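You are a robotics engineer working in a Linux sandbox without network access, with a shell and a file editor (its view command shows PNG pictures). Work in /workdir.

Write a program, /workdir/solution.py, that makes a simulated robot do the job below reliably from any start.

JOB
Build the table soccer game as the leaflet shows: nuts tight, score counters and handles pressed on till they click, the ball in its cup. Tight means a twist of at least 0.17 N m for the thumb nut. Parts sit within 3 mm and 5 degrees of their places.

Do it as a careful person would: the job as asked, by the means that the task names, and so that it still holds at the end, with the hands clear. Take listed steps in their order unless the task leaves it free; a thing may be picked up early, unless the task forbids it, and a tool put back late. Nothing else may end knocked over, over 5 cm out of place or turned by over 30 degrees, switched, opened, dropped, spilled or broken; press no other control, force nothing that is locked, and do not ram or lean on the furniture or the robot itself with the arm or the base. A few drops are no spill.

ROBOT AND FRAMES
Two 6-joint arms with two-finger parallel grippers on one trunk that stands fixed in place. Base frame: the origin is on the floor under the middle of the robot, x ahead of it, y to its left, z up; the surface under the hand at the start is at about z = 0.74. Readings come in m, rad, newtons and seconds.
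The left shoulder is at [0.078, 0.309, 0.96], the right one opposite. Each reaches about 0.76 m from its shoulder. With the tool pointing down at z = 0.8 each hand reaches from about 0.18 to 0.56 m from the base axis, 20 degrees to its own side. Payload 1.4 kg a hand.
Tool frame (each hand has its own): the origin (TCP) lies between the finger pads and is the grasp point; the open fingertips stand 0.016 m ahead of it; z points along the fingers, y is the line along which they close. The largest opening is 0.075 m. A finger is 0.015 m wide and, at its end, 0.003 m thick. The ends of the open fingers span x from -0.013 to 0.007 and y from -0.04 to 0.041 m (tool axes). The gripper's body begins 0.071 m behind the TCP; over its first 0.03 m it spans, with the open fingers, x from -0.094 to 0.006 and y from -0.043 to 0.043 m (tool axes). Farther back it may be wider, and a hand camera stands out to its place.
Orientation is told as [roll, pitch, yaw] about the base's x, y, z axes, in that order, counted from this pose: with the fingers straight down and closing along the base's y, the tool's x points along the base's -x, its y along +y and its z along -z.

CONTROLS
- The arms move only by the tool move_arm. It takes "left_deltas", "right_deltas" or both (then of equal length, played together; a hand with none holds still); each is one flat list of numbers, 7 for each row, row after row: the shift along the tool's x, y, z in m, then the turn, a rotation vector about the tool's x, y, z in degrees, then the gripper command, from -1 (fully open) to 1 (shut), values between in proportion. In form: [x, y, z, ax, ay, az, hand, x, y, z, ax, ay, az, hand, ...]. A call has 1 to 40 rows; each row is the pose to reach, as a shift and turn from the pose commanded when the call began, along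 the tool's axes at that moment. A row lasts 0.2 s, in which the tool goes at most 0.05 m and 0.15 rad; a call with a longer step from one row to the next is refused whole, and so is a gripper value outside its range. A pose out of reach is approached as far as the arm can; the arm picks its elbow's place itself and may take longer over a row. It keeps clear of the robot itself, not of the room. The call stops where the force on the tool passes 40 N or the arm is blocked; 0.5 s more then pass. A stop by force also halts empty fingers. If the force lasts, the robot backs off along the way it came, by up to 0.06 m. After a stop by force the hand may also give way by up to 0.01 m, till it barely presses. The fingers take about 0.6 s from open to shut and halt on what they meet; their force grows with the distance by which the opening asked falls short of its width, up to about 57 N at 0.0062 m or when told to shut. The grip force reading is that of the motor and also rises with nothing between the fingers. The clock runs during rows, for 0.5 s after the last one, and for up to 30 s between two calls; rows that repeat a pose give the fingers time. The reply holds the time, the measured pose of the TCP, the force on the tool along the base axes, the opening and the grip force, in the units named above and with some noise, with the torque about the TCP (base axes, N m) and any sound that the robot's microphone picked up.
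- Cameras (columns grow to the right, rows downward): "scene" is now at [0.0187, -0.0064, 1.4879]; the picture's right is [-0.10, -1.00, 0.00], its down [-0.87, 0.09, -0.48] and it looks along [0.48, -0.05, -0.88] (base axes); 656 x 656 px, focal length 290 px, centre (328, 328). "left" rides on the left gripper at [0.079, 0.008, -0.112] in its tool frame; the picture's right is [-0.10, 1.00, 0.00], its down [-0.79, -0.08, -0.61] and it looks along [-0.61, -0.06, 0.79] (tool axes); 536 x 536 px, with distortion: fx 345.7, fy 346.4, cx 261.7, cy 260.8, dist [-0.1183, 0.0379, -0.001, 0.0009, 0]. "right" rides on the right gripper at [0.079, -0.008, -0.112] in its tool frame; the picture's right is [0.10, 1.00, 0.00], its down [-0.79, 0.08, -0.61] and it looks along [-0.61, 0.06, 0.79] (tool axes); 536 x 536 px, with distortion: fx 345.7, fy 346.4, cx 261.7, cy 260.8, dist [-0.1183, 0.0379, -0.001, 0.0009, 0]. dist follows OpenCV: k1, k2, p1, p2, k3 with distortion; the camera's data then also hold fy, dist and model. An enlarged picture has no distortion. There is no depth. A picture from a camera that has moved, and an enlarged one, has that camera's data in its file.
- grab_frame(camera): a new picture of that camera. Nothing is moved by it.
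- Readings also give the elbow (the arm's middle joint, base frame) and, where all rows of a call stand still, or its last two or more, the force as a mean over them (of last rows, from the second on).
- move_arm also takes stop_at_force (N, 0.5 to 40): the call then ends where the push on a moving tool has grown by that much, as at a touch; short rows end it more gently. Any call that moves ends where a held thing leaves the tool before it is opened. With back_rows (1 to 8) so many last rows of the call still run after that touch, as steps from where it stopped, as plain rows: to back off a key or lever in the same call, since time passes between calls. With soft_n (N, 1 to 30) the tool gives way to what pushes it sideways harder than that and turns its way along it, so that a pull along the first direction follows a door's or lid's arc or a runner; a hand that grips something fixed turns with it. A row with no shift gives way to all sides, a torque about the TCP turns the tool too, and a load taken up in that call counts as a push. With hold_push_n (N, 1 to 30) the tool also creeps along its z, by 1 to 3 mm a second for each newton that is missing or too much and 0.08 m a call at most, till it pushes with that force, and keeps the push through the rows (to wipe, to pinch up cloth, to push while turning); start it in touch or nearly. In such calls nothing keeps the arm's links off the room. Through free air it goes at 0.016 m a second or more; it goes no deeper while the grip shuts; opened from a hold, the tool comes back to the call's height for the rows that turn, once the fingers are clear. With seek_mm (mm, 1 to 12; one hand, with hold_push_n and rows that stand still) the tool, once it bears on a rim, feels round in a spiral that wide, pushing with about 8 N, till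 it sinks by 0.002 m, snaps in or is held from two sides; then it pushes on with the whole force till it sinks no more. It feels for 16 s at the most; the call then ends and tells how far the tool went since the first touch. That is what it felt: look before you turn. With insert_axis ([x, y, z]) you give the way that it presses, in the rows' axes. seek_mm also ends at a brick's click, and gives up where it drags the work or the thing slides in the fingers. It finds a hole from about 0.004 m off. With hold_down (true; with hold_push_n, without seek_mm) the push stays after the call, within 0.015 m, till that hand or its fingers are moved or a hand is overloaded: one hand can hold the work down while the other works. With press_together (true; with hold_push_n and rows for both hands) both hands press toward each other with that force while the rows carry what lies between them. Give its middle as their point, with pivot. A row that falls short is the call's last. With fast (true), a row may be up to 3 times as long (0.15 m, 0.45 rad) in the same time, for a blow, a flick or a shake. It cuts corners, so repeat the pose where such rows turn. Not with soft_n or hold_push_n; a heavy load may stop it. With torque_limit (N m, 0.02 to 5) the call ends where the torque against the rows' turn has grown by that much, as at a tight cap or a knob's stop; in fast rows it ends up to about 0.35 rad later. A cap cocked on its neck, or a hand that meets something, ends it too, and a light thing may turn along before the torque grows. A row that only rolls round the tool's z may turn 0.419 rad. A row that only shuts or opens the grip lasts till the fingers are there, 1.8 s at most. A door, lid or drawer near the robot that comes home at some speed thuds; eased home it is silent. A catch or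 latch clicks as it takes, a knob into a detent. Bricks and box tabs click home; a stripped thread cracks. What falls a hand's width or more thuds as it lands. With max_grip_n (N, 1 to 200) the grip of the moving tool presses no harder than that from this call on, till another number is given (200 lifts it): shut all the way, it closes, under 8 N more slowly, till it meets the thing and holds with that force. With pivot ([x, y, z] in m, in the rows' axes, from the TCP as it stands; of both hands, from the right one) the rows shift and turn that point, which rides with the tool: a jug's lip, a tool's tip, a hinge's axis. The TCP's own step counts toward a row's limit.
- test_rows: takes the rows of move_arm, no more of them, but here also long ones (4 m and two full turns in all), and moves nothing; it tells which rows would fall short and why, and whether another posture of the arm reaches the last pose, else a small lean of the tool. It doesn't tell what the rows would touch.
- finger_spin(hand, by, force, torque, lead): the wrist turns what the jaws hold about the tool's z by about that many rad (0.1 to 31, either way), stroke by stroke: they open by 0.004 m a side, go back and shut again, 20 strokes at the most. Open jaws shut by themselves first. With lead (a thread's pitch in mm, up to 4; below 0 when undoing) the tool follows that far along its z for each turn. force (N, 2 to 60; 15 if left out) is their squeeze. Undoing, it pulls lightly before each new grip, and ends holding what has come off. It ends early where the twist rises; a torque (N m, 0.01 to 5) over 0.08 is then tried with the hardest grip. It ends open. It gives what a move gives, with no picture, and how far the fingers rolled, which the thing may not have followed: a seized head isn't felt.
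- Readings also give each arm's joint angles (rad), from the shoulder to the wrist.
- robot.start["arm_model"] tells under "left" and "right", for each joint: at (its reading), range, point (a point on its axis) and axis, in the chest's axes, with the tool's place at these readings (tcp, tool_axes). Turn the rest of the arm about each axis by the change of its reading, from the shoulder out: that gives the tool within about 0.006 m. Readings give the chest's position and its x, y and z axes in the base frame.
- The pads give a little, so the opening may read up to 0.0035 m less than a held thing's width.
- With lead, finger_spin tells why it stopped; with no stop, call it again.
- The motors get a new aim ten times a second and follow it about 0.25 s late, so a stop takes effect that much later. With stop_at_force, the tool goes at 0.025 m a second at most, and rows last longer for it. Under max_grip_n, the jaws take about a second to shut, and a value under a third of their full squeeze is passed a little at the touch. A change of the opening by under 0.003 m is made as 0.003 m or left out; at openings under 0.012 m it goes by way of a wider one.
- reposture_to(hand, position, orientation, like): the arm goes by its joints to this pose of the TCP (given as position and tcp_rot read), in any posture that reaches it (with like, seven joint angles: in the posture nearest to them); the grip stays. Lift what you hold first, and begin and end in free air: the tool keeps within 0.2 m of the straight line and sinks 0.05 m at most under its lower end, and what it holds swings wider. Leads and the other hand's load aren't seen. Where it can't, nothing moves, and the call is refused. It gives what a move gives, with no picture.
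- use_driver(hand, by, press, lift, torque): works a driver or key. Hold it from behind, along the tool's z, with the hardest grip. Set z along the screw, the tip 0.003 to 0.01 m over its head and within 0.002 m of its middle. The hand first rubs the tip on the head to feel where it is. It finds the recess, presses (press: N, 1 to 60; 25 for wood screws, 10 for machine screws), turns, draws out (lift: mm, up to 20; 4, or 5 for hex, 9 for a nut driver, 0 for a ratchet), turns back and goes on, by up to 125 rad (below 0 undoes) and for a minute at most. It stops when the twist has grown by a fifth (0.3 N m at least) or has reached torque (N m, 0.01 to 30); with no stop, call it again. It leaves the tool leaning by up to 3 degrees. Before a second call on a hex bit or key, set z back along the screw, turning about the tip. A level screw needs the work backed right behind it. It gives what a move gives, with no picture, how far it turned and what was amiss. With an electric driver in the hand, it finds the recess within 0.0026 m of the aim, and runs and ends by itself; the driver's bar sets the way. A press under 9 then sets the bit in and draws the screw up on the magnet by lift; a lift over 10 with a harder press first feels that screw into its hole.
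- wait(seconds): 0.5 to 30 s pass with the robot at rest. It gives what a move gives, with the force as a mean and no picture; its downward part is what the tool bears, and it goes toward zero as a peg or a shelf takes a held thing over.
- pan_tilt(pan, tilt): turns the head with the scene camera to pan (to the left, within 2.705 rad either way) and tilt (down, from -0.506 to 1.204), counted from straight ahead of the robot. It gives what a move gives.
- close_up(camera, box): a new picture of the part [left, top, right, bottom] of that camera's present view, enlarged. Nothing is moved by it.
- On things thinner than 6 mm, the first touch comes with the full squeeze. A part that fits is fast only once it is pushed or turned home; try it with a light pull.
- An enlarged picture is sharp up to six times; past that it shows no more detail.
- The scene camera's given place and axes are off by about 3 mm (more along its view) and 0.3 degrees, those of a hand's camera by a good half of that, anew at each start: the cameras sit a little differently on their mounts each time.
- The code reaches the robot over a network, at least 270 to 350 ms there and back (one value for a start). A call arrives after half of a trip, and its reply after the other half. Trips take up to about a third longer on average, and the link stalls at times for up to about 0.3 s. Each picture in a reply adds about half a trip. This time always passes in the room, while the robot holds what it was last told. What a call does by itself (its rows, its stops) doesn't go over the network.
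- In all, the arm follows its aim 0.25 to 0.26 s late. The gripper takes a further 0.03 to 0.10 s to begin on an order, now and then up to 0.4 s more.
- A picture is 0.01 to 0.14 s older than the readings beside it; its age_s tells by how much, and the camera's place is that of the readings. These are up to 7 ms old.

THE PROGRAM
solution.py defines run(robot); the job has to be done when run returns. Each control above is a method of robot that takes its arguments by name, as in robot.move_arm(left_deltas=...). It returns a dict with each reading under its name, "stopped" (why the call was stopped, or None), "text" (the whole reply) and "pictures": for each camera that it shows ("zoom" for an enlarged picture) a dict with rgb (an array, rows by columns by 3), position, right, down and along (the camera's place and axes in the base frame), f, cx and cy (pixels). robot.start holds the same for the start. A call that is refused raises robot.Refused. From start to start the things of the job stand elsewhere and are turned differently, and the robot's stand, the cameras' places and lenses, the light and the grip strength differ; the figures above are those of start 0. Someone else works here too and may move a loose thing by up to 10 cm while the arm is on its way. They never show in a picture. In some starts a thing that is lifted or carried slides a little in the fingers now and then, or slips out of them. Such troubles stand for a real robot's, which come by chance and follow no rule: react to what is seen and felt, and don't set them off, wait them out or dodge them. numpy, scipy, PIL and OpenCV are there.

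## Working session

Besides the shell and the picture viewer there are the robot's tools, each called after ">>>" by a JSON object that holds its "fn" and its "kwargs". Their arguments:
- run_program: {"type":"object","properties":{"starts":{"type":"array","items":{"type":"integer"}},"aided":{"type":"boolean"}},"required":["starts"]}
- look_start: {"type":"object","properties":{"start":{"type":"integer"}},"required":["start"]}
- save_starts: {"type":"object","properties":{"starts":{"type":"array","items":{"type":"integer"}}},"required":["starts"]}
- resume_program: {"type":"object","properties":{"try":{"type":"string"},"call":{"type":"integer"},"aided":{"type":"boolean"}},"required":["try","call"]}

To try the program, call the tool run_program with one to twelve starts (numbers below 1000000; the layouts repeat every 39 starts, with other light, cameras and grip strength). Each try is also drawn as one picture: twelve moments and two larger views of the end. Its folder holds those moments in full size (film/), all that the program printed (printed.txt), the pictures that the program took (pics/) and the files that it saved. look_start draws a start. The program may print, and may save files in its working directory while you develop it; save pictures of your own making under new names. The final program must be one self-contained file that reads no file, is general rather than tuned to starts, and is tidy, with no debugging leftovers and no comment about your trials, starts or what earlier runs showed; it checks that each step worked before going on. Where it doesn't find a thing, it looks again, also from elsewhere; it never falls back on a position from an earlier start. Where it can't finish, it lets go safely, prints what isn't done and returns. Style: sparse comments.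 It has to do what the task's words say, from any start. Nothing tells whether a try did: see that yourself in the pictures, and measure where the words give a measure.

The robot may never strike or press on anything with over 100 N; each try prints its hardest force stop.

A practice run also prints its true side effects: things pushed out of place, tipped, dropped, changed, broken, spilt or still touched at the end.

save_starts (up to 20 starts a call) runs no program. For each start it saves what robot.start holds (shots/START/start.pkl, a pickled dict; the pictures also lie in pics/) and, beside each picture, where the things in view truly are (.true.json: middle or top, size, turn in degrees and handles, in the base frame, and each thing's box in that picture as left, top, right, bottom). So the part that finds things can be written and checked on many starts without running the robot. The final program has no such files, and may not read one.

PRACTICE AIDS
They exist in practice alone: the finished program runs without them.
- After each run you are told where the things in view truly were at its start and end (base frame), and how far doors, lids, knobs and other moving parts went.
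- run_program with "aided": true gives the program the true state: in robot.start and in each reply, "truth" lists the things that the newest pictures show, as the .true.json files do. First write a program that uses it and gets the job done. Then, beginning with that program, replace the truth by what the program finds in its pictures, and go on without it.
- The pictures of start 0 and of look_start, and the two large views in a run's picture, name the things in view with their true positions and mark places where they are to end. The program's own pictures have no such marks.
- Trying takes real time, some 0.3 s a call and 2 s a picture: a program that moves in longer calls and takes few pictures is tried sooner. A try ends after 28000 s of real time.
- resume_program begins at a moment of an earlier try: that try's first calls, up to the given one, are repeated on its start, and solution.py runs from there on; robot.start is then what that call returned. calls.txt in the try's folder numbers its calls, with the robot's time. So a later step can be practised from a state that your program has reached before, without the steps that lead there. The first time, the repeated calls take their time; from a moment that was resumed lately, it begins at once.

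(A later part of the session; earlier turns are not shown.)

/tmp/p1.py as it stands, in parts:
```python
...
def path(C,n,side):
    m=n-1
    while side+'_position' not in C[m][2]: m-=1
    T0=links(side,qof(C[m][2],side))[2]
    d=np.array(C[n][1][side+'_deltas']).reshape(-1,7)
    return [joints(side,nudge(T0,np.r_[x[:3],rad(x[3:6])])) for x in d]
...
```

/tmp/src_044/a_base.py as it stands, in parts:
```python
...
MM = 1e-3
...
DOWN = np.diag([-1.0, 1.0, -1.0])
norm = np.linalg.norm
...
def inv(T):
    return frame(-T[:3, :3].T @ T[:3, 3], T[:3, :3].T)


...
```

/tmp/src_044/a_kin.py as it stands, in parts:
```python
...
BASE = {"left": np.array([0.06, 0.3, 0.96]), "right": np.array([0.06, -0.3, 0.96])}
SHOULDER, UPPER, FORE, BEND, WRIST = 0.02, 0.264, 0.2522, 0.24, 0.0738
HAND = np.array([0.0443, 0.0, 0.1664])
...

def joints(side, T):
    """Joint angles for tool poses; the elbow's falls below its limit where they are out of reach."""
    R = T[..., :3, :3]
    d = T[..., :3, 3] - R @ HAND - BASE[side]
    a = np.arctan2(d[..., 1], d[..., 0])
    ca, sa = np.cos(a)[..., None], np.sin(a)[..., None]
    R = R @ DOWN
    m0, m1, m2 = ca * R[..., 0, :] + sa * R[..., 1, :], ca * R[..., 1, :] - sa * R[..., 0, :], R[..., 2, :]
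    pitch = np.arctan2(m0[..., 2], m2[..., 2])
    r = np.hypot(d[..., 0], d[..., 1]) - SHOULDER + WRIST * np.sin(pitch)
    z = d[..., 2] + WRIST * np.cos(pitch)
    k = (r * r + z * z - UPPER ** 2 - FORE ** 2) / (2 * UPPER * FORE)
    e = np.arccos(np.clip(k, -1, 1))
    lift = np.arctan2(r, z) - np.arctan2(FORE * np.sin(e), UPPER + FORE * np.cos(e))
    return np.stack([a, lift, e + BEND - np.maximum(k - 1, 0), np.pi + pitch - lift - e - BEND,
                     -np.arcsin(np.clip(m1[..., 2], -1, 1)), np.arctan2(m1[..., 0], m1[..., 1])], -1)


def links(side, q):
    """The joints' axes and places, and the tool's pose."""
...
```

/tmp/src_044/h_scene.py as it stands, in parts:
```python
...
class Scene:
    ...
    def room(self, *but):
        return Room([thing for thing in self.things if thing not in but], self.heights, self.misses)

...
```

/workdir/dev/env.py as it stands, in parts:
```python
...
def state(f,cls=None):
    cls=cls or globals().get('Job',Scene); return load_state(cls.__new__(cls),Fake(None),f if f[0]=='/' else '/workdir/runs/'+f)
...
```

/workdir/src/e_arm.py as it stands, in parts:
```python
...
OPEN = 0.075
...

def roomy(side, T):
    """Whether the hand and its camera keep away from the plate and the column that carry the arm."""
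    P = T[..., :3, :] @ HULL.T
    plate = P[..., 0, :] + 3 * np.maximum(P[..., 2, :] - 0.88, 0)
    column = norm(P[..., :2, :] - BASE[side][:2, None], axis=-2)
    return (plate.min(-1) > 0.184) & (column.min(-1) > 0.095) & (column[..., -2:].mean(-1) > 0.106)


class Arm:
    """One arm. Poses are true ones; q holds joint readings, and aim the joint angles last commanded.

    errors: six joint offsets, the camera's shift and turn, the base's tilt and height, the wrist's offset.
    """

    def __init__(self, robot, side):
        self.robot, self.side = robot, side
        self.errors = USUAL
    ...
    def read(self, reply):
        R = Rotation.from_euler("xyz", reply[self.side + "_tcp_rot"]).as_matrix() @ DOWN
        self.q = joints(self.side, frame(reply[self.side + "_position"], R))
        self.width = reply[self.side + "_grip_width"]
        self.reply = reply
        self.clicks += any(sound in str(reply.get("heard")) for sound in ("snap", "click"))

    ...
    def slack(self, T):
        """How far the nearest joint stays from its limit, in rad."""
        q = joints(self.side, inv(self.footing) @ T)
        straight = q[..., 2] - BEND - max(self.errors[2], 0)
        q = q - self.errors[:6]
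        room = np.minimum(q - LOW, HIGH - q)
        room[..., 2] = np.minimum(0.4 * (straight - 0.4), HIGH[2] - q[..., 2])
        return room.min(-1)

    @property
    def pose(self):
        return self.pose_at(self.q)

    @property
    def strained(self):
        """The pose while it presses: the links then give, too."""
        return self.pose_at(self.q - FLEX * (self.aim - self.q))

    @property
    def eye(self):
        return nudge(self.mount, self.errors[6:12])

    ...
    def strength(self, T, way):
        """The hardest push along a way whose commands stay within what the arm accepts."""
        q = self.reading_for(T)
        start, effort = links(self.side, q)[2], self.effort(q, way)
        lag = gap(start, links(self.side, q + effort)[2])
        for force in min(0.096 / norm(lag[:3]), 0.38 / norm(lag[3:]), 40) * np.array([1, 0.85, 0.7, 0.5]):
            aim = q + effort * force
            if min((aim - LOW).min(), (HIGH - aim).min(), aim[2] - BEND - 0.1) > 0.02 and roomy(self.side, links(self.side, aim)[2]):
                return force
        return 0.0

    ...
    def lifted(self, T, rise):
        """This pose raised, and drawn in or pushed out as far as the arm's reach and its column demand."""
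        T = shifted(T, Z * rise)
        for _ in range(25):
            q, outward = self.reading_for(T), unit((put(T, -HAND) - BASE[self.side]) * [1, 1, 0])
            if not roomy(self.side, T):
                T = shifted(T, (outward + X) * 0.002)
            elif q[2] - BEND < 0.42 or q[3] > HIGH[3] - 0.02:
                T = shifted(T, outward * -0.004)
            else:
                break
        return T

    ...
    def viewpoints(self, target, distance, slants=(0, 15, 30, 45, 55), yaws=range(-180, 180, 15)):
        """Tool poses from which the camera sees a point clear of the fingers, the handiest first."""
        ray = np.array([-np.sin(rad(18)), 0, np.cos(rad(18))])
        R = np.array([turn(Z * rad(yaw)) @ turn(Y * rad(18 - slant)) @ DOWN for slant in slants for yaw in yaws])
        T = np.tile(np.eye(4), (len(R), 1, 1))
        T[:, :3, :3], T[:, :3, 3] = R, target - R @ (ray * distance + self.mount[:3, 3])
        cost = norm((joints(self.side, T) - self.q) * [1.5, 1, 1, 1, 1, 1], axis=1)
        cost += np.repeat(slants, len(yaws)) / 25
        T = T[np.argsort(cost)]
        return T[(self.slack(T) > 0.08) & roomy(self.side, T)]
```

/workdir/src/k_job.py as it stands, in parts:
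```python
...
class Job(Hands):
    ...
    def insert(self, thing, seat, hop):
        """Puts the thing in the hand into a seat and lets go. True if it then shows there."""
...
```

```bash
cd /workdir; cat src/d_fit.py src/c_parts.py src/c_tints.py
```

```text
# ---------------------------------------------------------------- fitting models to pictures

class View:
    """A picture without distortion, its camera's pose and what hides things in it.

    Its colours are scaled so that the table, seen between the known things, has one shade all over.
    """

    def __init__(self, picture, pose, screens, known, table, shade):
        self.f = picture["f"]
        self.centre = np.array([picture["cx"], picture["cy"]]) - 0.5
        self.size = np.array(picture["rgb"].shape[1::-1])
        self.pose = pose
        self.screens = [(body, inv(pose) @ T, grow) for body, T, grow in screens]
        self.open = ~self.shadow(screens)
        image = cv2.GaussianBlur(picture["rgb"].astype(np.float32), (0, 0), 0.7)
        small, free = (cv2.resize(np.float32(a), None, fx=1 / 8, fy=1 / 8, interpolation=cv2.INTER_AREA)
                       for a in (image, self.open & ~self.shadow(known)))
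        uv = np.dstack(np.meshgrid(*map(np.arange, free.shape[::-1]))) * 8 + 3.5
        likely = weight = (wood(small) * (free > 0.99) * table[cells(self.on_level(uv, TABLE))])[..., None]
        blur = min(0.005 * self.f / max(pose[2, 3] - TABLE, 0.1), 25)
        for _ in range(3):
            ground = cv2.GaussianBlur(small * weight, (0, 0), blur) + 0.005 * shade
            ground /= cv2.GaussianBlur(weight, (0, 0), blur)[..., None] + 0.005
            weight = likely * np.exp(-np.sum((np.log((small + 6) / (ground + 6)) / 0.2) ** 2, 2, keepdims=True))
        self.shade = np.float32((np.sum(small * weight, (0, 1)) + 2000 * shade) / (weight.sum() + 2000))
        self.image = np.uint8(np.clip(image * cv2.resize(WOOD / ground, tuple(self.size)) + 0.5, 0, 255))
        self.bare = bare(image, self.image)

    def pixels(self, P):
        q = put(inv(self.pose), P)
        return q[..., :2] / np.maximum(q[..., 2:], 1e-3) * self.f + self.centre

    def rays(self, uv):
        d = (np.asarray(uv, float) - self.centre) / self.f
        return np.concatenate([d, np.ones_like(d[..., :1])], -1) @ self.pose[:3, :3].T

    def on_level(self, uv, z):
        d, eye = self.rays(uv), self.pose[:3, 3]
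        return eye + d * ((z - eye[2]) / np.minimum(d[..., 2:], -1e-3))

    def shows(self, P, others=(), border=3):
        uv = self.pixels(P)
        ok = np.all((uv > border) & (uv < self.size - 1 - border), 1)
        for body, T, grow in [*((body, self.pose @ T, grow) for body, T, grow in self.screens), *others]:
            Ti = inv(T)
            if ok.any():
                ok[ok] = ~body.hides(put(Ti, P[ok]), put(Ti, self.pose[:3, 3]), grow)
        return ok

    def sample(self, uv):
        grid = np.float32(uv).reshape(len(uv), -1, 2)
        out = cv2.remap(self.image, grid, None, cv2.INTER_LINEAR, borderMode=cv2.BORDER_REPLICATE)
        return np.float32(out).reshape(uv.shape[:-1] + (-1,))

    def likeness(self, kind, T, others):
        """How much of what can be seen of a thing's main patch has its colour, and how much of it can be seen."""
        P = put(T, kind.dots)
        shown = self.shows(P, others + [(kind.body, T, 0)] * (kind is CASE))
        return (kind.patches[0][0](self.sample(self.pixels(P)))[shown].sum() + 5) / (shown.sum() + 10), shown.mean()

    def shadow(self, bodies):
        """Which pixels are covered by these bodies, each grown by its margin."""
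        mask = np.zeros(self.size[::-1], np.uint8)
        for body, T, grow in bodies:
            for solid in body.solids:
                q = put(inv(self.pose) @ T, solid.reshape(-1, 3))
                if q[:, 2].max() > 0.02:
                    uv = np.clip(q[:, :2] / np.maximum(q[:, 2:], 0.02) * self.f + self.centre, -3000, 3000)
                    hull = cv2.convexHull(np.int32(uv * 8))
                    cv2.fillConvexPoly(mask, hull, 1, shift=3)
                    if grow > 0:
                        width = 2 * grow * self.f / max(q[:, 2].mean(), 0.05)
                        cv2.polylines(mask, [hull], True, 1, int(width) + 1, shift=3)
        return mask > 0

    def from_above(self, values, level):
        """Pixel values laid out on the table's grid, as if they lay at this height."""
        lens = np.array([[self.f, 0, self.centre[0]], [0, self.f, self.centre[1]], [0, 0, 1]])
        grid = np.array([[0, CELL, CORNER[0]], [CELL, 0, CORNER[1]], [0, 0, TABLE + level], [0, 0, 1]])
        H = lens @ inv(self.pose)[:3] @ grid
        return cv2.warpPerspective(np.float32(values), H, GRID[::-1], flags=cv2.INTER_LINEAR | cv2.WARP_INVERSE_MAP)

    def sharpness(self, P):
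        """How well points on the table show: about 1 from straight above at 0.3 m, 0 if behind or far."""
        d = np.float32(P - self.pose[:3, 3])
        far = norm(d, axis=-1)
        return (d @ self.pose[:3, 2] > 0.03) * (d[..., 2] / far) ** 2 * (0.3 / np.maximum(far, 0.2)) ** 2 * (far < 0.65)


def edge_samples(view, body, T, others):
    """Visible edge samples: index, pixel, outward normal, outline flag, pixels per step of the body."""
    i, rim = body.seen(put(inv(T), view.pose[:3, 3]))
    ok = view.shows(put(T, body.p[i]), others)
    i, rim = i[ok], rim[ok]
    C = inv(view.pose) @ T
    q, d = put(C, body.p[i]), body.dir[i] @ C[:3, :3].T
    along = d[:, :2] - q[:, :2] / q[:, 2:] * d[:, 2:]
    n = unit(along)[:, ::-1] * [1, -1]
    g = np.c_[n, -np.sum(n * q[:, :2], 1) / q[:, 2]] * (view.f / q[:, 2:]) @ C[:3, :3]
    side = np.where(np.sum(g * (body.n1[i] + body.n2[i]), 1) < 0, -1, 1)[:, None]
    n, g = n * side, g * side
    span = norm(along, axis=1) * body.length[i] * view.f / q[:, 2]
    uv = q[:, :2] / q[:, 2:] * view.f + view.centre
    return i, uv, n, rim, np.c_[g, np.cross(body.p[i], g)], np.minimum(span / 6, 1)


def edge_candidates(view, uv, n, stripe, rim, reach, tint, trust):
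    """The likeliest edge places along each normal, and their strengths from 0 to 1."""
    s = np.arange(-reach - 4, reach + 5)
    grid = uv[:, None, None] + s[:, None, None] * n[:, None, None] + \
        np.array([-1.5, 0, 1.5])[:, None] * (n[:, ::-1] * [1, -1])[:, None, None]
    patch = view.sample(grid)
    line = patch.mean(2)
    across = norm(patch[:, 4:-4, 2] - patch[:, 4:-4, 0], axis=-1) / 1.5
    strength = norm(line[:, 5:-3] - line[:, 3:-5], axis=-1)
    if stripe.any():
        pale = line[stripe].min(2)
        strength[stripe] = 1.5 * (2 * pale[:, 4:-4] - pale[:, 7:-1] - pale[:, 1:-7]
                                  - np.abs(pale[:, 7:-1] - pale[:, 1:-7]) * 0.7)
    mid, before, after = strength[:, 1:-1], strength[:, :-2], strength[:, 2:]
    place = s[5:-5] + np.clip(0.5 * (before - after) / np.minimum(before + after - 2 * mid, -1e-3), -0.5, 0.5)
    net = np.maximum(mid - across[:, 1:-1] - 5, 0) * ((mid >= before) & (mid > after))
    power = net / (net + 25)
    if tint is not None:
        own = tint(line)
        inner, outer = own[:, 3:-7], own[:, 7:-3]
        power *= np.where(rim[:, None], (trust + (1 - trust) * inner) * (1 - 0.7 * outer), 0.5 * np.maximum(inner, outer))
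    best = np.argsort(-power, 1)[:, :5]
    return np.take_along_axis(place, best, 1), np.take_along_axis(power, best, 1)


class Fit:
    def __init__(self, pose, score=0.0, count=0.0, spread=None):
        self.pose, self.score, self.edges, self.count, self.shown = pose, score, score, count, 0.0
        self.spread = np.eye(6) if spread is None else spread


def loose(mm, degrees):
    """A covariance of shifts and turns about a body's own axes."""
    return np.diag(np.r_[np.ones(3) * mm * MM, rad(np.ones(3) * degrees)] ** 2 + 1e-12)


def resting(T, mm, degrees, height=1.5, tilt=0.6):
    """The covariance of a body at T that may have slid and spun on the table."""
    R = np.kron(np.eye(2), T[:3, :3])
    return R.T @ loose([mm, mm, height], [tilt, tilt, degrees]) @ R


def fit(views, body, T0, spread, others=(), tint=None, trust=0.0, rounds=3):
    """The pose near T0 at which the body's edges best meet those in the pictures.

    With a tint, an outline that lacks it on its inner side counts only by the share given as trust.
    """
    root = np.linalg.cholesky(spread + 1e-14 * np.eye(6))
    rng = np.random.default_rng(1)
    z = np.zeros(6)
    for k in range(rounds):
        T, found = nudge(T0, root @ z), []
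        for view in views:
            i, uv, n, rim, J, weight = edge_samples(view, body, T, others)
            if len(i) < 6:
                continue
            J = J @ root
            reach = int(np.clip(2.5 * np.percentile(norm(J, axis=1), 80) + 3, 6, 48)) if k == 0 else 7
            weight = weight * np.where(body.kind[i] == 2, 2, 1)
            found.append((J, weight, *edge_candidates(view, uv, n, body.kind[i] == 2, rim, reach, tint, trust)))
        if not found:
            return Fit(T0, spread=spread)
        J, weight, place, power = (np.concatenate(a) for a in zip(*found))
        place = place + (J @ z)[:, None]

        def match(zs, blur):
            d = place - (zs @ J.T)[..., None]
            return power * np.exp(-0.5 * (d / blur) ** 2), d

        def merit(zs, blur):
            return match(zs, blur)[0].max(-1) @ weight - 0.5 * np.sum(zs ** 2, -1)

        def settle(z, blurs):
            for blur in blurs:
                like, d = match(z, blur)
                like = like / (like.sum(1, keepdims=True) + 0.15) * (weight * 0.5 / blur ** 2)[:, None]
                H = J.T @ (J * like.sum(1)[:, None]) + np.eye(6)
                z = z + np.linalg.solve(H, J.T @ np.sum(like * d, 1) - z)
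            return z, H

        if k == 0:
            wide = np.clip(np.median(norm(J, axis=1)) / 3, 1.5, 5)
            zs = np.r_[[z], rng.normal(size=(250, 6)) * 1.1]
            zs = np.r_[[z], zs[np.argsort(-merit(zs, wide))[:5]]]
            zs = np.array([settle(s, np.geomspace(wide, 1, 9))[0] for s in zs])
            z = zs[np.argmax(merit(zs, 1.2))]
        z, H = settle(z, (1.5, 1.0, 0.8, 0.7, 0.7))
    hit = np.minimum(match(z, 1.2)[0].max(1) / 0.4, 1)
    return Fit(nudge(T0, root @ z), hit @ weight / weight.sum(), hit @ weight, root @ np.linalg.inv(H) @ root.T)


@functools.lru_cache(None)
def hand_at(width, camera=True):
    """Fingers, gripper body and camera in the tool's frame, at this opening."""
    solids = [box(-96, 6, -45, 45, -100, -62), box(-78, -10, -34, 34, -240, -100)]
    solids += [box(-10, 98, -24, 24, -134, -98)] * camera
    for s in (1, -1):
        def ring(z, x0, x1, thick):
            inner, outer = s * width / 2, s * (width / 2 + thick)
            return [(x0, inner, z), (x1, inner, z), (x1, outer, z), (x0, outer, z)]
        solids += [[ring(16, -12, 2, 3), ring(-25, -52, 4, 16)],
                   [ring(-25, -52, 4, 16), ring(-48, -96, 5, 26), ring(-71, -96, 6, 26)]]
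    return Body(solids, step=10)


def sphere(r, at, sides=16):
    return lathe([(r * np.sin(a), r * np.cos(a)) for a in np.linspace(-1.35, 1.35, sides // 2)], at, sides=sides)


def slotted_wall(span, slots, bottom, top):
    cuts = [-span] + [x + e * 3.8 for x in slots for e in (-1, 1)] + [span]
    return [box(-span, span, 83, 95, 0, bottom)] + [box(a, b, 83, 95, bottom, top) for a, b in zip(cuts[::2], cuts[1::2])]


def mirrored(solids, *axes):
    for axis in axes:
        solids = solids + [np.asarray(s) * (1 - 2 * np.eye(3)[axis]) for s in solids]
    return solids


FEET = 4
SLOTS = (-100, -34, 34, 100)
CUP = (-163.8, -68)
MEN = {2: (-28, 28), 3: (-46, 0, 46)}


def case_body():
    z = 10.2
    solids = [box(-150, 150, -83, 83, 0, 10), lathe([(28, 12.8), (35.7, 12.8)], (*CUP, 0))]
    solids += mirrored(slotted_wall(150, SLOTS, 47, 54), 1)
    solids += mirrored([box(150, 172.5, -40, 40, 0, 10), box(172.5, 175.5, -40, 40, 0, 17.5)], 0)
    solids += mirrored([box(138, 150, 31, 83, 0, 54), lathe([(54, 3), (76.5, 3), (78, 2)], (132, 89, 0), sides=12),
                        lathe([(54, 2.3), (62, 1.5)], (144, 42, 0), sides=12)], 0, 1)
    marks = circle(7.9, (*CUP, 35.7))
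    stripes = outline((132, 76.7, z), (-132, 76.7, z), (-132, -76.7, z), (132, -76.7, z), (132, 76.7, z))
    stripes += [((0, -76.7, z), (0, 76.7, z))] + circle(24.4, (0, 0, z), sides=48)
    for s in (1, -1):
        stripes += outline((s * 132, 39.5, z), (s * 99.9, 39.5, z), (s * 99.9, -39.5, z), (s * 132, -39.5, z))
        marks += [((s * 138, -83, z), (s * 138, 83, z)), ((-138, s * 83, z), (138, s * 83, z))]
    feet = box(-100, 100, -60, 60, 0, FEET)
    return Body([s + Z * FEET for s in solids] + [feet], marks + Z * FEET, stripes + Z * FEET)


def goal_body():
    solids = [box(12, 15, -27.2, 27.2, 0, 40), box(-15, 12, -27.2, 27.2, 37, 40), box(-15, -12, -27.2, 27.2, 30, 37)]
    solids += mirrored([box(-15, 15, 27.2, 30, 0, 40), box(-2, 1.2, 30, 36, 0, 40)], 1)
    net = outline(*[(x, y, 40.2) for x, y in ((-9.6, 22.8), (9.6, 22.8), (9.6, -22.8), (-9.6, -22.8), (-9.6, 22.8))])
    return Body([s - [0, 0, 20] for s in solids], np.array(net) - [0, 0, 20], step=3)


def rod_solids(men):
    """The coloured solids and the others; the bare end points along y."""
    painted = [lathe([(-122, 4), (-113, 4)], axis=1, sides=12)]
    plain = [lathe([(-113, 3), (149.5, 3)], axis=1, sides=12)] + mirrored([lathe([(63, 6), (69, 6)], axis=1, sides=12)], 1)
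    for y in MEN[men]:
        painted += [box(-4.9, 4.9, y - 7.3, y + 7.3, -11.7, 6.9), sphere(5, (0, y, 13), 10),
                    box(-3.7, 3.7, y - 5.6, y + 5.6, -35.6, -30)]
        plain += [box(-3.8, 3.8, y - 5.5, y + 5.5, -30, -11.7)]
    return painted, plain


def counter_solids():
    painted = [box(-6.9, 6.9, -49.9, 49.9, 0, 9.8)] + mirrored([box(-4.7, 4.7, 31.3, 35.4, 9.8, 24)], 1)
    beads = [lathe([(-3, 4.6), (-1.5, 5.9), (1.5, 5.9), (3, 4.6)], (0, 7.5 * i, 17.5), 1, 10) for i in range(-2, 3)]
    return painted + beads[::2], beads[1::2]
# ---------------------------------------------------------------- colours, each from 0 to 1

WOOD = np.float32([170, 141, 109])


def above(x, level, soft):
    return np.clip((x - level) / soft + 0.5, 0, 1)


def below(x, level, soft):
    return above(level, x, soft)


def ratios(c):
    r, g, b = np.moveaxis(np.float32(c) + 6, -1, 0)
    return np.log(r / g), np.log(g / b), np.maximum(np.maximum(r, g), b) - 6


def green(c):
    rg, gb, light = ratios(c)
    return below(rg, -0.2, 0.1) * above(gb, 0.1, 0.1) * above(light, 35, 10)


def red(c):
    rg, gb, light = ratios(c)
    return above(rg, 0.65, 0.2) * above(rg - 2 * gb, 0.2, 0.2) * above(light, 55, 20)


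def blue(c):
    rg, gb, light = ratios(c)
    return below(rg + gb, -0.4, 0.2) * below(gb, -0.2, 0.1) * above(light, 45, 20)


def dark(c):
    rg, gb, light = ratios(c)
    grey = below(np.abs(rg + gb), 0.3, 0.15) * below(np.abs(rg), 0.2, 0.1)
    return np.maximum(grey * below(light, 120, 30), below(light, 40, 16) * below(np.abs(rg), 0.3, 0.1))


def white(c):
    rg, gb, light = ratios(c)
    return above(light, 115, 40) * below(np.abs(rg + gb), 0.26, 0.12) * below(np.abs(rg), 0.17, 0.08)


def brown(c):
    rg, gb, light = ratios(c)
    return above(rg - gb, 0.03, 0.07) * above(rg, 0.18, 0.08) * below(rg, 0.7, 0.2) * below(light, 148, 24)


def orange(c):
    rg, gb, light = ratios(c)
    return above(gb, 0.65, 0.25) * above(rg, 0.2, 0.1) * above(light, 120, 40)


def wood(c):
    rg, gb, light = ratios(c)
    hue = below(np.abs(rg - 0.17), 0.2, 0.05) * below(np.abs(gb - 0.24), 0.23, 0.05) * above(gb - rg, -0.06, 0.04)
    return hue * above(light, 85, 20)


def bare(raw, levelled):
    (rg, gb, light), (raw_rg, raw_gb, raw_light) = ratios(levelled), ratios(raw)
    return (np.abs(rg - 0.2) < 0.1) & (np.abs(gb - 0.28) < 0.15) & (light > 115) & (raw_rg + raw_gb > 0.23) & (raw_light > 90)
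```

```bash
cd /workdir; cat /tmp/b7.py; cat dev/dry.py; cat dev/dr.sh; cat dev/env.py; cat dev/fv.py; cat /tmp/net.py
```

```text
import sys; sys.path.insert(0,'/tmp')
from b1 import *
from scipy.optimize import least_squares
d=[x for x in D if x[3] is not None and abs(x[3][1,3])<.40]
Tm=np.array([(x[2]+x[3])/2 for x in d]); op=np.array([x[1] for x in d])*1000; sg=np.array([1 if x[0]=='left' else -1 for x in d])
R,t=Tm[:,:3,:3],Tm[:,:3,3]*1000
H0=np.array([(0,0,12,35,1),(0,12,-25,34,1),(-26,0,-29,48,1),(2,22,-55,35,1),(-86,19,-61,39,1),(-87,31,-79,42,0),(-33,4,-92,71,0),(100,10,-124,30,0),(60,10,-108,25,0),(-44,0,-191,50,0)],float)
def dist(p,soft=0):
    z0,z1,r,top=p[:4]; H=p[4:].reshape(-1,4); out=[]
    for s in (1,-1):
        L=np.tile(H[:,:3],(len(R),1,1)); L[...,1]=s*(L[...,1]+H0[:,4]*op[:,None]/2)
        P=np.einsum('nij,nkj->nki',R,L)+t[:,None]
        for q in (np.stack([P[...,0]-130,np.maximum(z0-P[...,2],P[...,2]-z1)],-1),np.stack([np.hypot(P[...,0]-60,P[...,1]-300*sg[:,None])-r,P[...,2]-top],-1)):
            out.append(norm(np.maximum(q,0),axis=-1)-H[:,3])
    out=np.concatenate(out,1)
    return out if soft is None else out.min(1) if not soft else out.min(1)-soft*np.log(np.exp(-(out-out.min(1,keepdims=True))/soft).sum(1))
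p0=np.r_[804,850,25,1030,H0[:,:4].ravel()]; p=p0
for soft in (2,.7,.3):
    f=lambda p:(lambda e:np.r_[np.where(e>0,3*e,e),(p-p0)*.3])(dist(p,soft))
    p=least_squares(f,p,loss='soft_l1',f_scale=8,max_nfev=60).x
p=p.round(); e=dist(p); print(np.percentile(e,[0,1,5,25,50,75,95,99,100]))
print(p[:4]); k=dist(p,None).argmin(1); n=len(H0)
for j,h in enumerate(p[4:].reshape(-1,4)): print(h,H0[j,4],'plate',((k%n==j)&(k//n%2==0)).sum(),'col',((k%n==j)&(k//n%2==1)).sum())
for i in np.argsort(-e)[:8]: print('%.0f'%e[i],op[i],sg[i],t[i].round(),'tilt %.0f'%tilt_of(Tm[i]),k[i]%n,k[i]//n%2,np.degrees(joints(d[i][0],Tm[i])).round())
# dry.py layouts... : the planner alone, on true layouts filled up at random
from env import *
import env, re
LAY=pickle.load(open('/workdir/dev/layouts.pkl','rb')); OUT=[]
def log(*a): OUT.append(' '.join(str(x) for x in a))
env.log=log
def layout(s,seed=0):
    rng=np.random.default_rng(s+100*seed); start=pickle.load(open(f'/workdir/shots/{s}/start.pkl','rb'))
    S=Dry(Fake(start)); rods={}
    for arm in S.arms: arm.errors=USUAL+PRIOR*rng.normal(size=ERRORS)*.8
    for t in LAY[s]:
        n,(x,y,z),yaw=t['name'],t['centre'],rad(t['yaw']); long=yaw+np.pi/2*(t['size'][1]>t['size'][0])
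        if 'case' in n: S.case=Thing(CASE,flat(x,y,wrap(2*long)/2+np.pi*(s in (15,26) or seed%2)))
        elif n.endswith(' rod'): rods[n]=np.array([x,y])
        else:
            k={'goal':GOAL,'side rail':RAIL,'small ball':BALL,'rod handle':HANDLE,'thumb nut':NUT}[n]
            S.things.append(Thing(k,flat(x,y,(long+np.pi/2*(k is GOAL) if k is not HANDLE else yaw)+np.pi*rng.integers(2))@k.rests[0]))
    P=np.array([rods[k.name] for k in RODS]); d=P[3]-P[0]; R=flat(*P.mean(0),np.arctan2(d[1],d[0])); R=R@frame(-Y*.014)
    S.rack=Thing(RACK,R); S.things+=[S.case,S.rack]+[Thing(k,R@frame(np.array([x,0,45])*MM),S.rack) for k,x in zip(RODS,RACKED)]
    edge=min(S.case.pose[0,3]-rng.uniform(.205,.25),min(put(t.pose,t.body.corners)[:,0].min() for t in S.things)+.01); S.edge=edge
    S.table=(CELLS[...,0]>edge)&(CELLS[...,1]>-.6); S.heights=np.float32((CELLS[...,0]>.74)|((CELLS[...,1]>R[1,3]+.16)&(CELLS[...,0]>.28)))*.15
    for k,n in sorted(LOOSE.items(),key=lambda i:i[0] is not RING):
        tries=0
        while sum(t.kind is k for t in S.things)<n:
            tries+=1; T=flat(*(S.case.pose[:2,3]+rng.uniform([-.03,-.19-tries/3000],[.045+tries/3000,-.135]) if k is RING else rng.uniform([.26,-.45],[.68,.33])),rng.uniform(0,6.3))@k.rests[0]
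            if distance_from(S.taken())[cells(put(T,k.body.p))].min()>.022 and REACH[cells(T[:3,3])]<.66: S.things.append(Thing(k,T))
    S.count=dict(carry=0,haul=0,tow=0); S.notes=[]
    return S
class Dry(Job):
    def survey(s): pass
    def face(s,t): t.faced=True
    def take(s,t,hop):
        hop.arm.q=hop.arm.reading_for(t.pose@hop.grasp); t.move(t.pose,hop.arm); t.doubts=0; s.count['carry']+=t is not s.case; return True
    def lay(s,t,pose,o): t.move(t.kind.settled(pose))
    def let_go(s,arm,o): pass
    def find_case(s): pass
    def regroup(s): pass
    def haul(s,arm,poses,f):
        ring=[t for t in s.things if t.kind is RING][0]; d=1
        for T in poses: arm.q=arm.reading_for(T); d=min(d,CASE.body.distance(put(inv(s.case.pose),[ring.pose[:3,3]+Z*.003]))[0]-.0165)
        s.count['haul']+=1; s.notes.append('HAUL(%d,%d,%d)'%(*s.case.pose[:2,3]*1000,np.degrees(yaw_of(s.case.pose)))+' RING%d'%(d*1000)*int(d<.008)); return True
    def fetch(s,t):
        fixed = footprint([(u.body, u.pose) for u in s.things if u.kind in (CASE, RACK, RING)]) | (distance_from(s.table) > 0.02)
        plan=tow(s.arms,s.room(t),t,fixed,s.taken(t))
        if plan: t.move(shifted(t.pose,plan[2])); t.doubts+=1; s.count['tow']+=1; s.notes.append('tow:'+t.kind.name[:9])
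        return plan is not None
    def insert(s,t,seat,hop):
        W=hop.pose@hop.grasp; B=shifted(W,-s.case.pose[:3,:3]@seat.way*(seat.standoff+.002))
        if hop.arm.slack(B)<0 or not roomy(hop.arm.side,B): s.notes.append('HIGH!%s%.2f'%(seat.name[:4],hop.arm.slack(B)))
        if seat.kind is BALL: s.notes.append('ball rise %d tilt %d open %d'%((hop.pose-s.case.pose@seat.local)[2,3]*1000+.5,tilt_of(W),hop.openings[1]*1000))
        if seat.kind in COUNTERS: s.notes.append('C%d/%d'%(hop.arm.strength(W,-Z),tilt_of(W)))
        t.move(s.case.pose@seat.local,s.case); return True
    def screw(s,seat):
        home=shifted(seat.local,-Z*.006); arm,p=stroke(s.arms,s.room(seat.thing),put(s.case.pose,home[:3,3]))
        if arm is None: raise Trouble('no stroke')
        s.notes.append('N%d'%(len(p)*6)); seat.thing.move(s.case.pose@home,s.case)
    def clamp(s,seat):
        rod,x,outward=seat.rod.thing,seat.local[0,3],-seat.way[1]; rod.move(s.case.pose@shifted(seat.rod.local,seat.way*.012),s.case); f=[]
        for point,way in [((x,-0.098*outward,0.0645),-seat.way),(put(seat.thing.local,Y*0.031),seat.way)]:
            way=s.case.pose[:3,:3]@way; T,force=poke(s.left if way[1]<0 else s.right,s.room(),put(s.case.pose,point),way)
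            if T is None: raise Trouble('no poke %s'%way.round())
            f.append(force)
        s.notes.append('H%d/%d'%tuple(f))
    def centre(s,seat):
        h,rod=seat.thing,seat.rod.thing; h.move(rod.pose@frame(Y*.1575),rod)
        if not route(s.arms,s.room(h),h,(shifted(h.pose,-rod.local[1,3]*s.case.pose[:3,1])[None],[0])): s.notes.append('NOCENTRE')
        rod.move(s.case.pose@seat.rod.local,s.case)
env.checkpoint=lambda *a: None
if __name__=='__main__':
    for a in sys.argv[1:]:
        s,seed=(list(map(int,a.split(':')))+[0])[:2]; S=layout(s,seed); t0=time.time(); OUT.clear(); im=topview(S); said=[]
        env.print=lambda *a: said.append(a[0])
        try: S.build(); r='ok'
        except Trouble as e: r='FAILED '+str(e)
        print(a,r,'e%d %.0fs'%(S.edge*1000,time.time()-t0),S.count,*S.notes,*sorted(set(said)),flush=True)
        open(f'/tmp/dry{s}_{seed}.txt','w').write('\n'.join(OUT)); cv2.imwrite(f'/tmp/dry{s}_{seed}.png',np.vstack([im,topview(S)])[...,::-1])
#!/bin/bash
cat /tmp/d0.txt /tmp/d1.txt | sed "s/'carry': /c/; s/'haul': /h/; s/'tow': /t/; s/HAUL//g; s/H40.40/H/g; s/ball rise/br/; s/ N2[0-9][0-9]/ N/g" | cut -c1-${1:-330}
import sys,glob,json,pickle,os,time
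sys.path.insert(0,'/workdir/dev')
from PIL import Image
from mont import mont
for _f in sorted(glob.glob('/workdir/src/*.py'))+['/workdir/dev/rec.py','/workdir/dev/ck.py']: exec(compile(open(_f).read(),_f,'exec'))
def tape(d):
    out=[]
    for g in sorted(glob.glob(d+'/tape*.pkl')):
        f=open(g,'rb')
        while True:
            try: out.append(pickle.load(f))
            except Exception: break
    for c,p in out[0][2]['pictures'].items():
        if os.path.exists(f'{d}/pics/000_{c}.png'): p['rgb']=np.array(Image.open(f'{d}/pics/000_{c}.png').convert('RGB'))
    pics=iter(sorted((p for p in glob.glob(d+'/pics/*_zoom.png')),key=lambda p:int(os.path.basename(p).split('_')[0])))
    for name,k,r in out:
        if name=='close_up' and isinstance(r,dict): r['pictures']['zoom']['file']=next(pics,None)
    return out
def rgb(p): return dict(p,rgb=np.array(Image.open(p['file']).convert('RGB')))
class End(BaseException): pass
class Replay:
    replay=True
    class Refused(Exception): pass
    def __init__(s,d,stop=None): s.T=tape(d); s.start=s.T[0][2]; s.i=0; s.stop=stop; s.warned=False
    def __getattr__(s,name):
        def call(**k):
            s.i+=1
            if s.i>=len(s.T) or s.i==s.stop: raise End()
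            n,k0,r=s.T[s.i]
            if n!=name: print('DIVERGED at',s.i,n,name); raise End()
            if isinstance(r,str): raise s.Refused(r)
            if n=='close_up': r=dict(r,pictures={'zoom':rgb(r['pictures']['zoom'])})
            return r
        return call
def draw(view,items,k=1):
    im=cv2.resize(view.image,None,fx=k,fy=k,interpolation=cv2.INTER_CUBIC)
    for n,(B,T) in enumerate(items):
        i,_=B.seen(put(inv(T),view.pose[:3,3])); i=i[put(inv(view.pose)@T,B.p[i])[:,2]>0.02]
        a=(view.pixels(put(T,B.p[i]-B.dir[i]*B.length[i,None]*.3))+.5)*k-.5; b=(view.pixels(put(T,B.p[i]+B.dir[i]*B.length[i,None]*.3))+.5)*k-.5
        for p,q in zip(a,b):
            if np.abs(np.r_[p,q]).max()<5000: cv2.line(im,tuple((p*16).astype(int)),tuple((q*16).astype(int)),[(0,255,255),(255,0,255),(255,255,0)][n%3],1,cv2.LINE_AA,4)
    return im
class Fake:
    replay=True
    class Refused(Exception): pass
    def __init__(s,start): s.start=start
def state(f,cls=None):
    cls=cls or globals().get('Job',Scene); return load_state(cls.__new__(cls),Fake(None),f if f[0]=='/' else '/workdir/runs/'+f)
def up(m,k=1.2): return cv2.resize(np.ascontiguousarray(np.uint8(np.clip(m,0,255))[::-1,::-1]),None,fx=k,fy=k)
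def topview(S,k=1.2):
    im=np.zeros(GRID+(3,)); im[S.table]=(90,80,60); im[...,0]+=S.heights*650
    for t in S.things: im[footprint([(t.body,t.pose)])]={CASE:(0,120,0),RACK:(120,90,0),GOAL:(255,255,255),RAIL:(200,0,200),NUT:(0,255,255),HANDLE:(0,0,0),BALL:(255,200,0),RING:(150,150,150)}.get(t.kind,(255,60,60) if 'red' in t.kind.name else (60,60,255))
    return up(im,k)
KINDS={k.name:k for k in (*LOOSE,*RODS,CASE,RACK)}
def fits(run):
    out=[]; jp={}; f=open(f'/workdir/runs/{run}/fits.pkl','rb')
    while True:
        try: r=pickle.load(f)
        except Exception: return out
        for v in r['views']: v['jpg']=jp.setdefault(v['vid'],v['jpg'])
        out.append(r)
def mkview(d):
    v=View.__new__(View); v.image=np.ascontiguousarray(cv2.imdecode(d['jpg'],1)[...,::-1]); v.pose,v.f,v.centre=d['pose'],d['f'],d['centre']; v.size=np.array(v.image.shape[1::-1])
    v.screens=[(hand_at(round(d['width']/MM),False),inv(v.pose)@d['tool'],2*MM)]; return v
# fv.py RUN size n[:kind[:view]] ... : overlays of logged fits (cyan result)
from env import *
F=fits(sys.argv[1]); ims=[]
for a in sys.argv[3:]:
    a=a.split(':')+['','']; rs=[r for r in F if r['n']==int(a[0])]
    r=[r for r in rs if a[1] in r['kind']][-1]; v=mkview(r['views'][int(a[2] or 0)])
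    items=[(KINDS[r['kind']].body,r['pose'])]+[(CASE.body,q['pose']) for q in rs if q['kind']=='case' and r['kind']!='case'][-1:]
    im=draw(v,items,1.5); cv2.putText(im,f"{r['n']} {r['score']:.2f}",(5,25),0,.9,(255,255,0),2); ims.append(im)
mont(ims,max(1,1560//int(sys.argv[2])),int(sys.argv[2]))
NETS = [(frame(np.array(at) * MM, np.transpose([Y, up, np.cross(Y, up)])), pitch, half)
        for at, up, pitch, half in (((0.4, 0, 20), -X, (5.8, 3.8), 13), ((15, 0, -0.3), Z, (6.5, 6.6), 18.5), ((12, 0, -0.3), -Z, (6.5, 6.6), 16))]
def netting(view, T, others):
    best = 0.0
    for face, pitch, half in NETS:
        F = T @ face
        eye = put(inv(F), view.pose[:3, 3])
        uv = np.dstack(np.meshgrid(np.arange(-31, 31.1, 0.5), np.arange(-half - 2.5, half + 2.6, 0.5)))
        P = put(F, np.pad(uv.reshape(-1, 2), [(0, 0), (0, 1)]) * MM)
        shown = view.shows(P[::7] + F[:3, 2] * 0.0005, [*others, (GOAL.body, T, 0)])
        if eye[2] < 0.3 * norm(eye) or shown.mean() < 0.5:
            continue
        grey = np.log(view.sample(view.pixels(P).reshape(uv.shape)).mean(2) + 8)
        holes = np.all((np.abs(uv) < np.multiply(pitch, (4, 2.5))) & (np.abs((uv / pitch + [0, 0.5]) % 1 - 0.5) < 0.41), 2)
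        blur = 2 * (0.3 + 1.1 * norm(eye) / view.f / MM)
        pattern = cv2.GaussianBlur(np.float32(~holes), (0, 0), blur)
        fine = lambda a: a - K * cv2.GaussianBlur(a, (0, 0), 5)
        best = max(best, cv2.matchTemplate(fine(grey), fine(pattern)[5:-5, 5:-5], cv2.TM_CCOEFF_NORMED).max())
    return best
```

```bash
cd /workdir; cp -r src /tmp/src_046; python3 - <<'E'
import re
def sub(f,a,b,n=1):
    s=open(f).read(); assert s.count(a)>=1,(f,a); assert n==0 or s.count(a)==n,(f,a,s.count(a)); open(f,'w').write(s.replace(a,b))
f='src/e_arm.py'
s=open(f).read()
i=s.index('HULL = '); j=s.index('LIMB = ')
s=s[:i]+s[j:]
i=s.index('def roomy(side, T):'); j=s.index('class Arm:')
s=s[:i]+s[j:]
open(f,'w').write(s)
open('src/a_kin.py','a').write('''

def spacing(side, q, opening):
    """For each posture: how far the hand and its camera stay from the plate and the column that carry the arm."""
    swing, lift, elbow, wrist = q.T[:4, :, None]
    fore, pitch = lift + elbow - BEND, lift + elbow + wrist - np.pi
    R = Rotation.from_euler("YXZ", np.c_[pitch, q[:, 4:]]).as_matrix() @ DOWN
    centres = HAND + HULL[:, :3] * MM + np.outer(HULL[:, 4] * opening / 2, Y)
    out, across, up = np.moveaxis(R @ np.r_[centres, centres - 2 * centres * Y].T, 1, 0)
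    out = out + SHOULDER + UPPER * np.sin(lift) + FORE * np.sin(fore) - WRIST * np.sin(pitch)
    z = up + BASE[side][2] + UPPER * np.cos(lift) + FORE * np.cos(fore) - WRIST * np.cos(pitch)
    x = BASE[side][0] + out * np.cos(swing) - across * np.sin(swing)
    plate = norm(np.maximum([x - 0.13, np.abs(z - 0.824) - 0.031], 0), axis=0)
    column = norm(np.maximum([np.hypot(out, across) - 0.032, z - 1.055], 0), axis=0)
    return (np.minimum(plate, column) - np.tile(HULL[:, 3], 2) * MM).min(1)
''')
sub('src/a_kin.py','''2.059])


def joints''','''2.059])
# Spheres round one half of the hand: centre and radius in mm, and whether they ride on the finger.
HULL = np.array([(6, 3, 14, 33, 1), (10, 29, -31, 20, 1), (-34, 5, -24, 41, 1), (18, 61, -52, 0, 1), (-89, 23, -60, 36, 1),
                 (-80, 24, -82, 51, 0), (-18, 14, -73, 54, 0), (144, 34, -114, 2, 0), (99, 32, -47, 0, 0), (-22, 0, -183, 74, 0)])


def joints''')
sub(f,'''        return room.min(-1)

''','''        return room.min(-1)

    def spacing(self, T, opening=OPEN):
        """How far the hand stays from the arm's own mount, as the robot reckons it, up to 0.05 m."""
        opening, result = np.broadcast_to(opening, T.shape[:-2]), np.full(T.shape[:-2], 0.05)
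        near = T[..., 0, 3] < 0.4
        if near.any():
            result[near] = spacing(self.side, joints(self.side, inv(self.footing) @ T[near]) - self.errors[:6], opening[near])
        return np.minimum(result, 0.05)

    def handy(self, T, slack, opening=OPEN):
        return (self.slack(T) > slack) & (self.spacing(T, opening) > 0.012)

''')
sub('src/a_kin.py','''    centres = HAND + HULL[:, :3] * MM + np.outer(HULL[:, 4] * opening / 2, Y)
    out, across, up = np.moveaxis(R @ np.r_[centres, centres - 2 * centres * Y].T, 1, 0)
''','''    centres, aside = R @ (HAND + HULL[:, :3] * MM * [1, 0, 1]).T, HULL[:, 1] * MM + np.outer(opening, HULL[:, 4]) / 2
    out, across, up = np.concatenate([centres + s * R[..., 1:2] * aside[:, None] for s in (1, -1)], 2).swapaxes(0, 1)
''')
sub(f,'''and roomy(self.side, links(self.side, aim)[2]):''','''and spacing(self.side, aim[None], OPEN) > 0.01:''')
sub(f,'''            if not roomy(self.side, T):
''','''            if self.spacing(T, max(self.opening, self.width)) < 0.007:
''')
sub(f,'''        return T[(self.slack(T) > 0.08) & roomy(self.side, T)]''','''        return T[self.handy(T, 0.08)]''')
E
cat > /tmp/c1.py <<'E'
import sys; sys.path.insert(0,'/tmp')
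from b1 import *
d=[x for x in D if x[3] is not None and abs(x[3][1,3])<.40]
e=np.array([spacing(x[0],joints(x[0],((x[2]+x[3])/2)[None]),x[1])[0] for x in d])*1000
print(np.percentile(e,[0,1,5,25,50,75,95,99,100]))
# old vs new
H=np.array([(x * MM, s * y * MM, z * MM, 1) for x, y, z in ((-5, 43, 16), (4, 55, -25), (-52, 55, -25), (5, 60, -50),(-100, 55, -50), (-90, 35, -130), (95, 20, -105)) for s in (1, -1)])
def roomy(side, T):
    P = T[..., :3, :] @ H.T
    plate = P[..., 0, :] + 3 * np.maximum(P[..., 2, :] - 0.88, 0)
    column = norm(P[..., :2, :] - BASE[side][:2, None], axis=-2)
    return (plate.min(-1) > 0.184) & (column.min(-1) > 0.095) & (column[..., -2:].mean(-1) > 0.106)
S=state('044_start19/'+sorted(os.path.basename(p) for p in glob.glob('/workdir/runs/044_start19/state*.pkl'))[0]); a=S.right
rng=np.random.default_rng(0); n=40000
T=np.tile(np.eye(4),(n,1,1)); T[:,:3,3]=rng.uniform([.17,-.5,.745],[.45,.1,1.0],(n,3))
T[:,:3,:3]=Rotation.from_euler('ZYZ',np.c_[rng.uniform(-3.2,3.2,n),rng.uniform(0,1.2,n),rng.uniform(-3.2,3.2,n)]).as_matrix()@DOWN
ok=a.slack(T)>.03; T=T[ok]; o=roomy('right',T); t0=time.time(); s=a.spacing(T)*1000; print(time.time()-t0,len(T))
print('old ok',o.mean(),np.percentile(s[o],[0,.1,1,5]),'old not ok',np.percentile(s[~o],[25,50,75,95]))
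far=T[:,0,3]>.39; print(np.sort(s[far])[:5], a.spacing(T[0]), a.handy(T[0],0))
E
OMP_NUM_THREADS=1 python3 /tmp/c1.py
```

```text
[-22.9  -10.72  -5.84  -2.    -0.54   0.     1.88   3.52   7.09]
0.04363703727722168 19099
old ok 0.7483114299177968 [-54.73 -32.07   1.99  17.49] old not ok [-27.22  -6.82   0.31  16.76]
[26.05 27.45 30.47 32.87 33.67] 0.05 True
```

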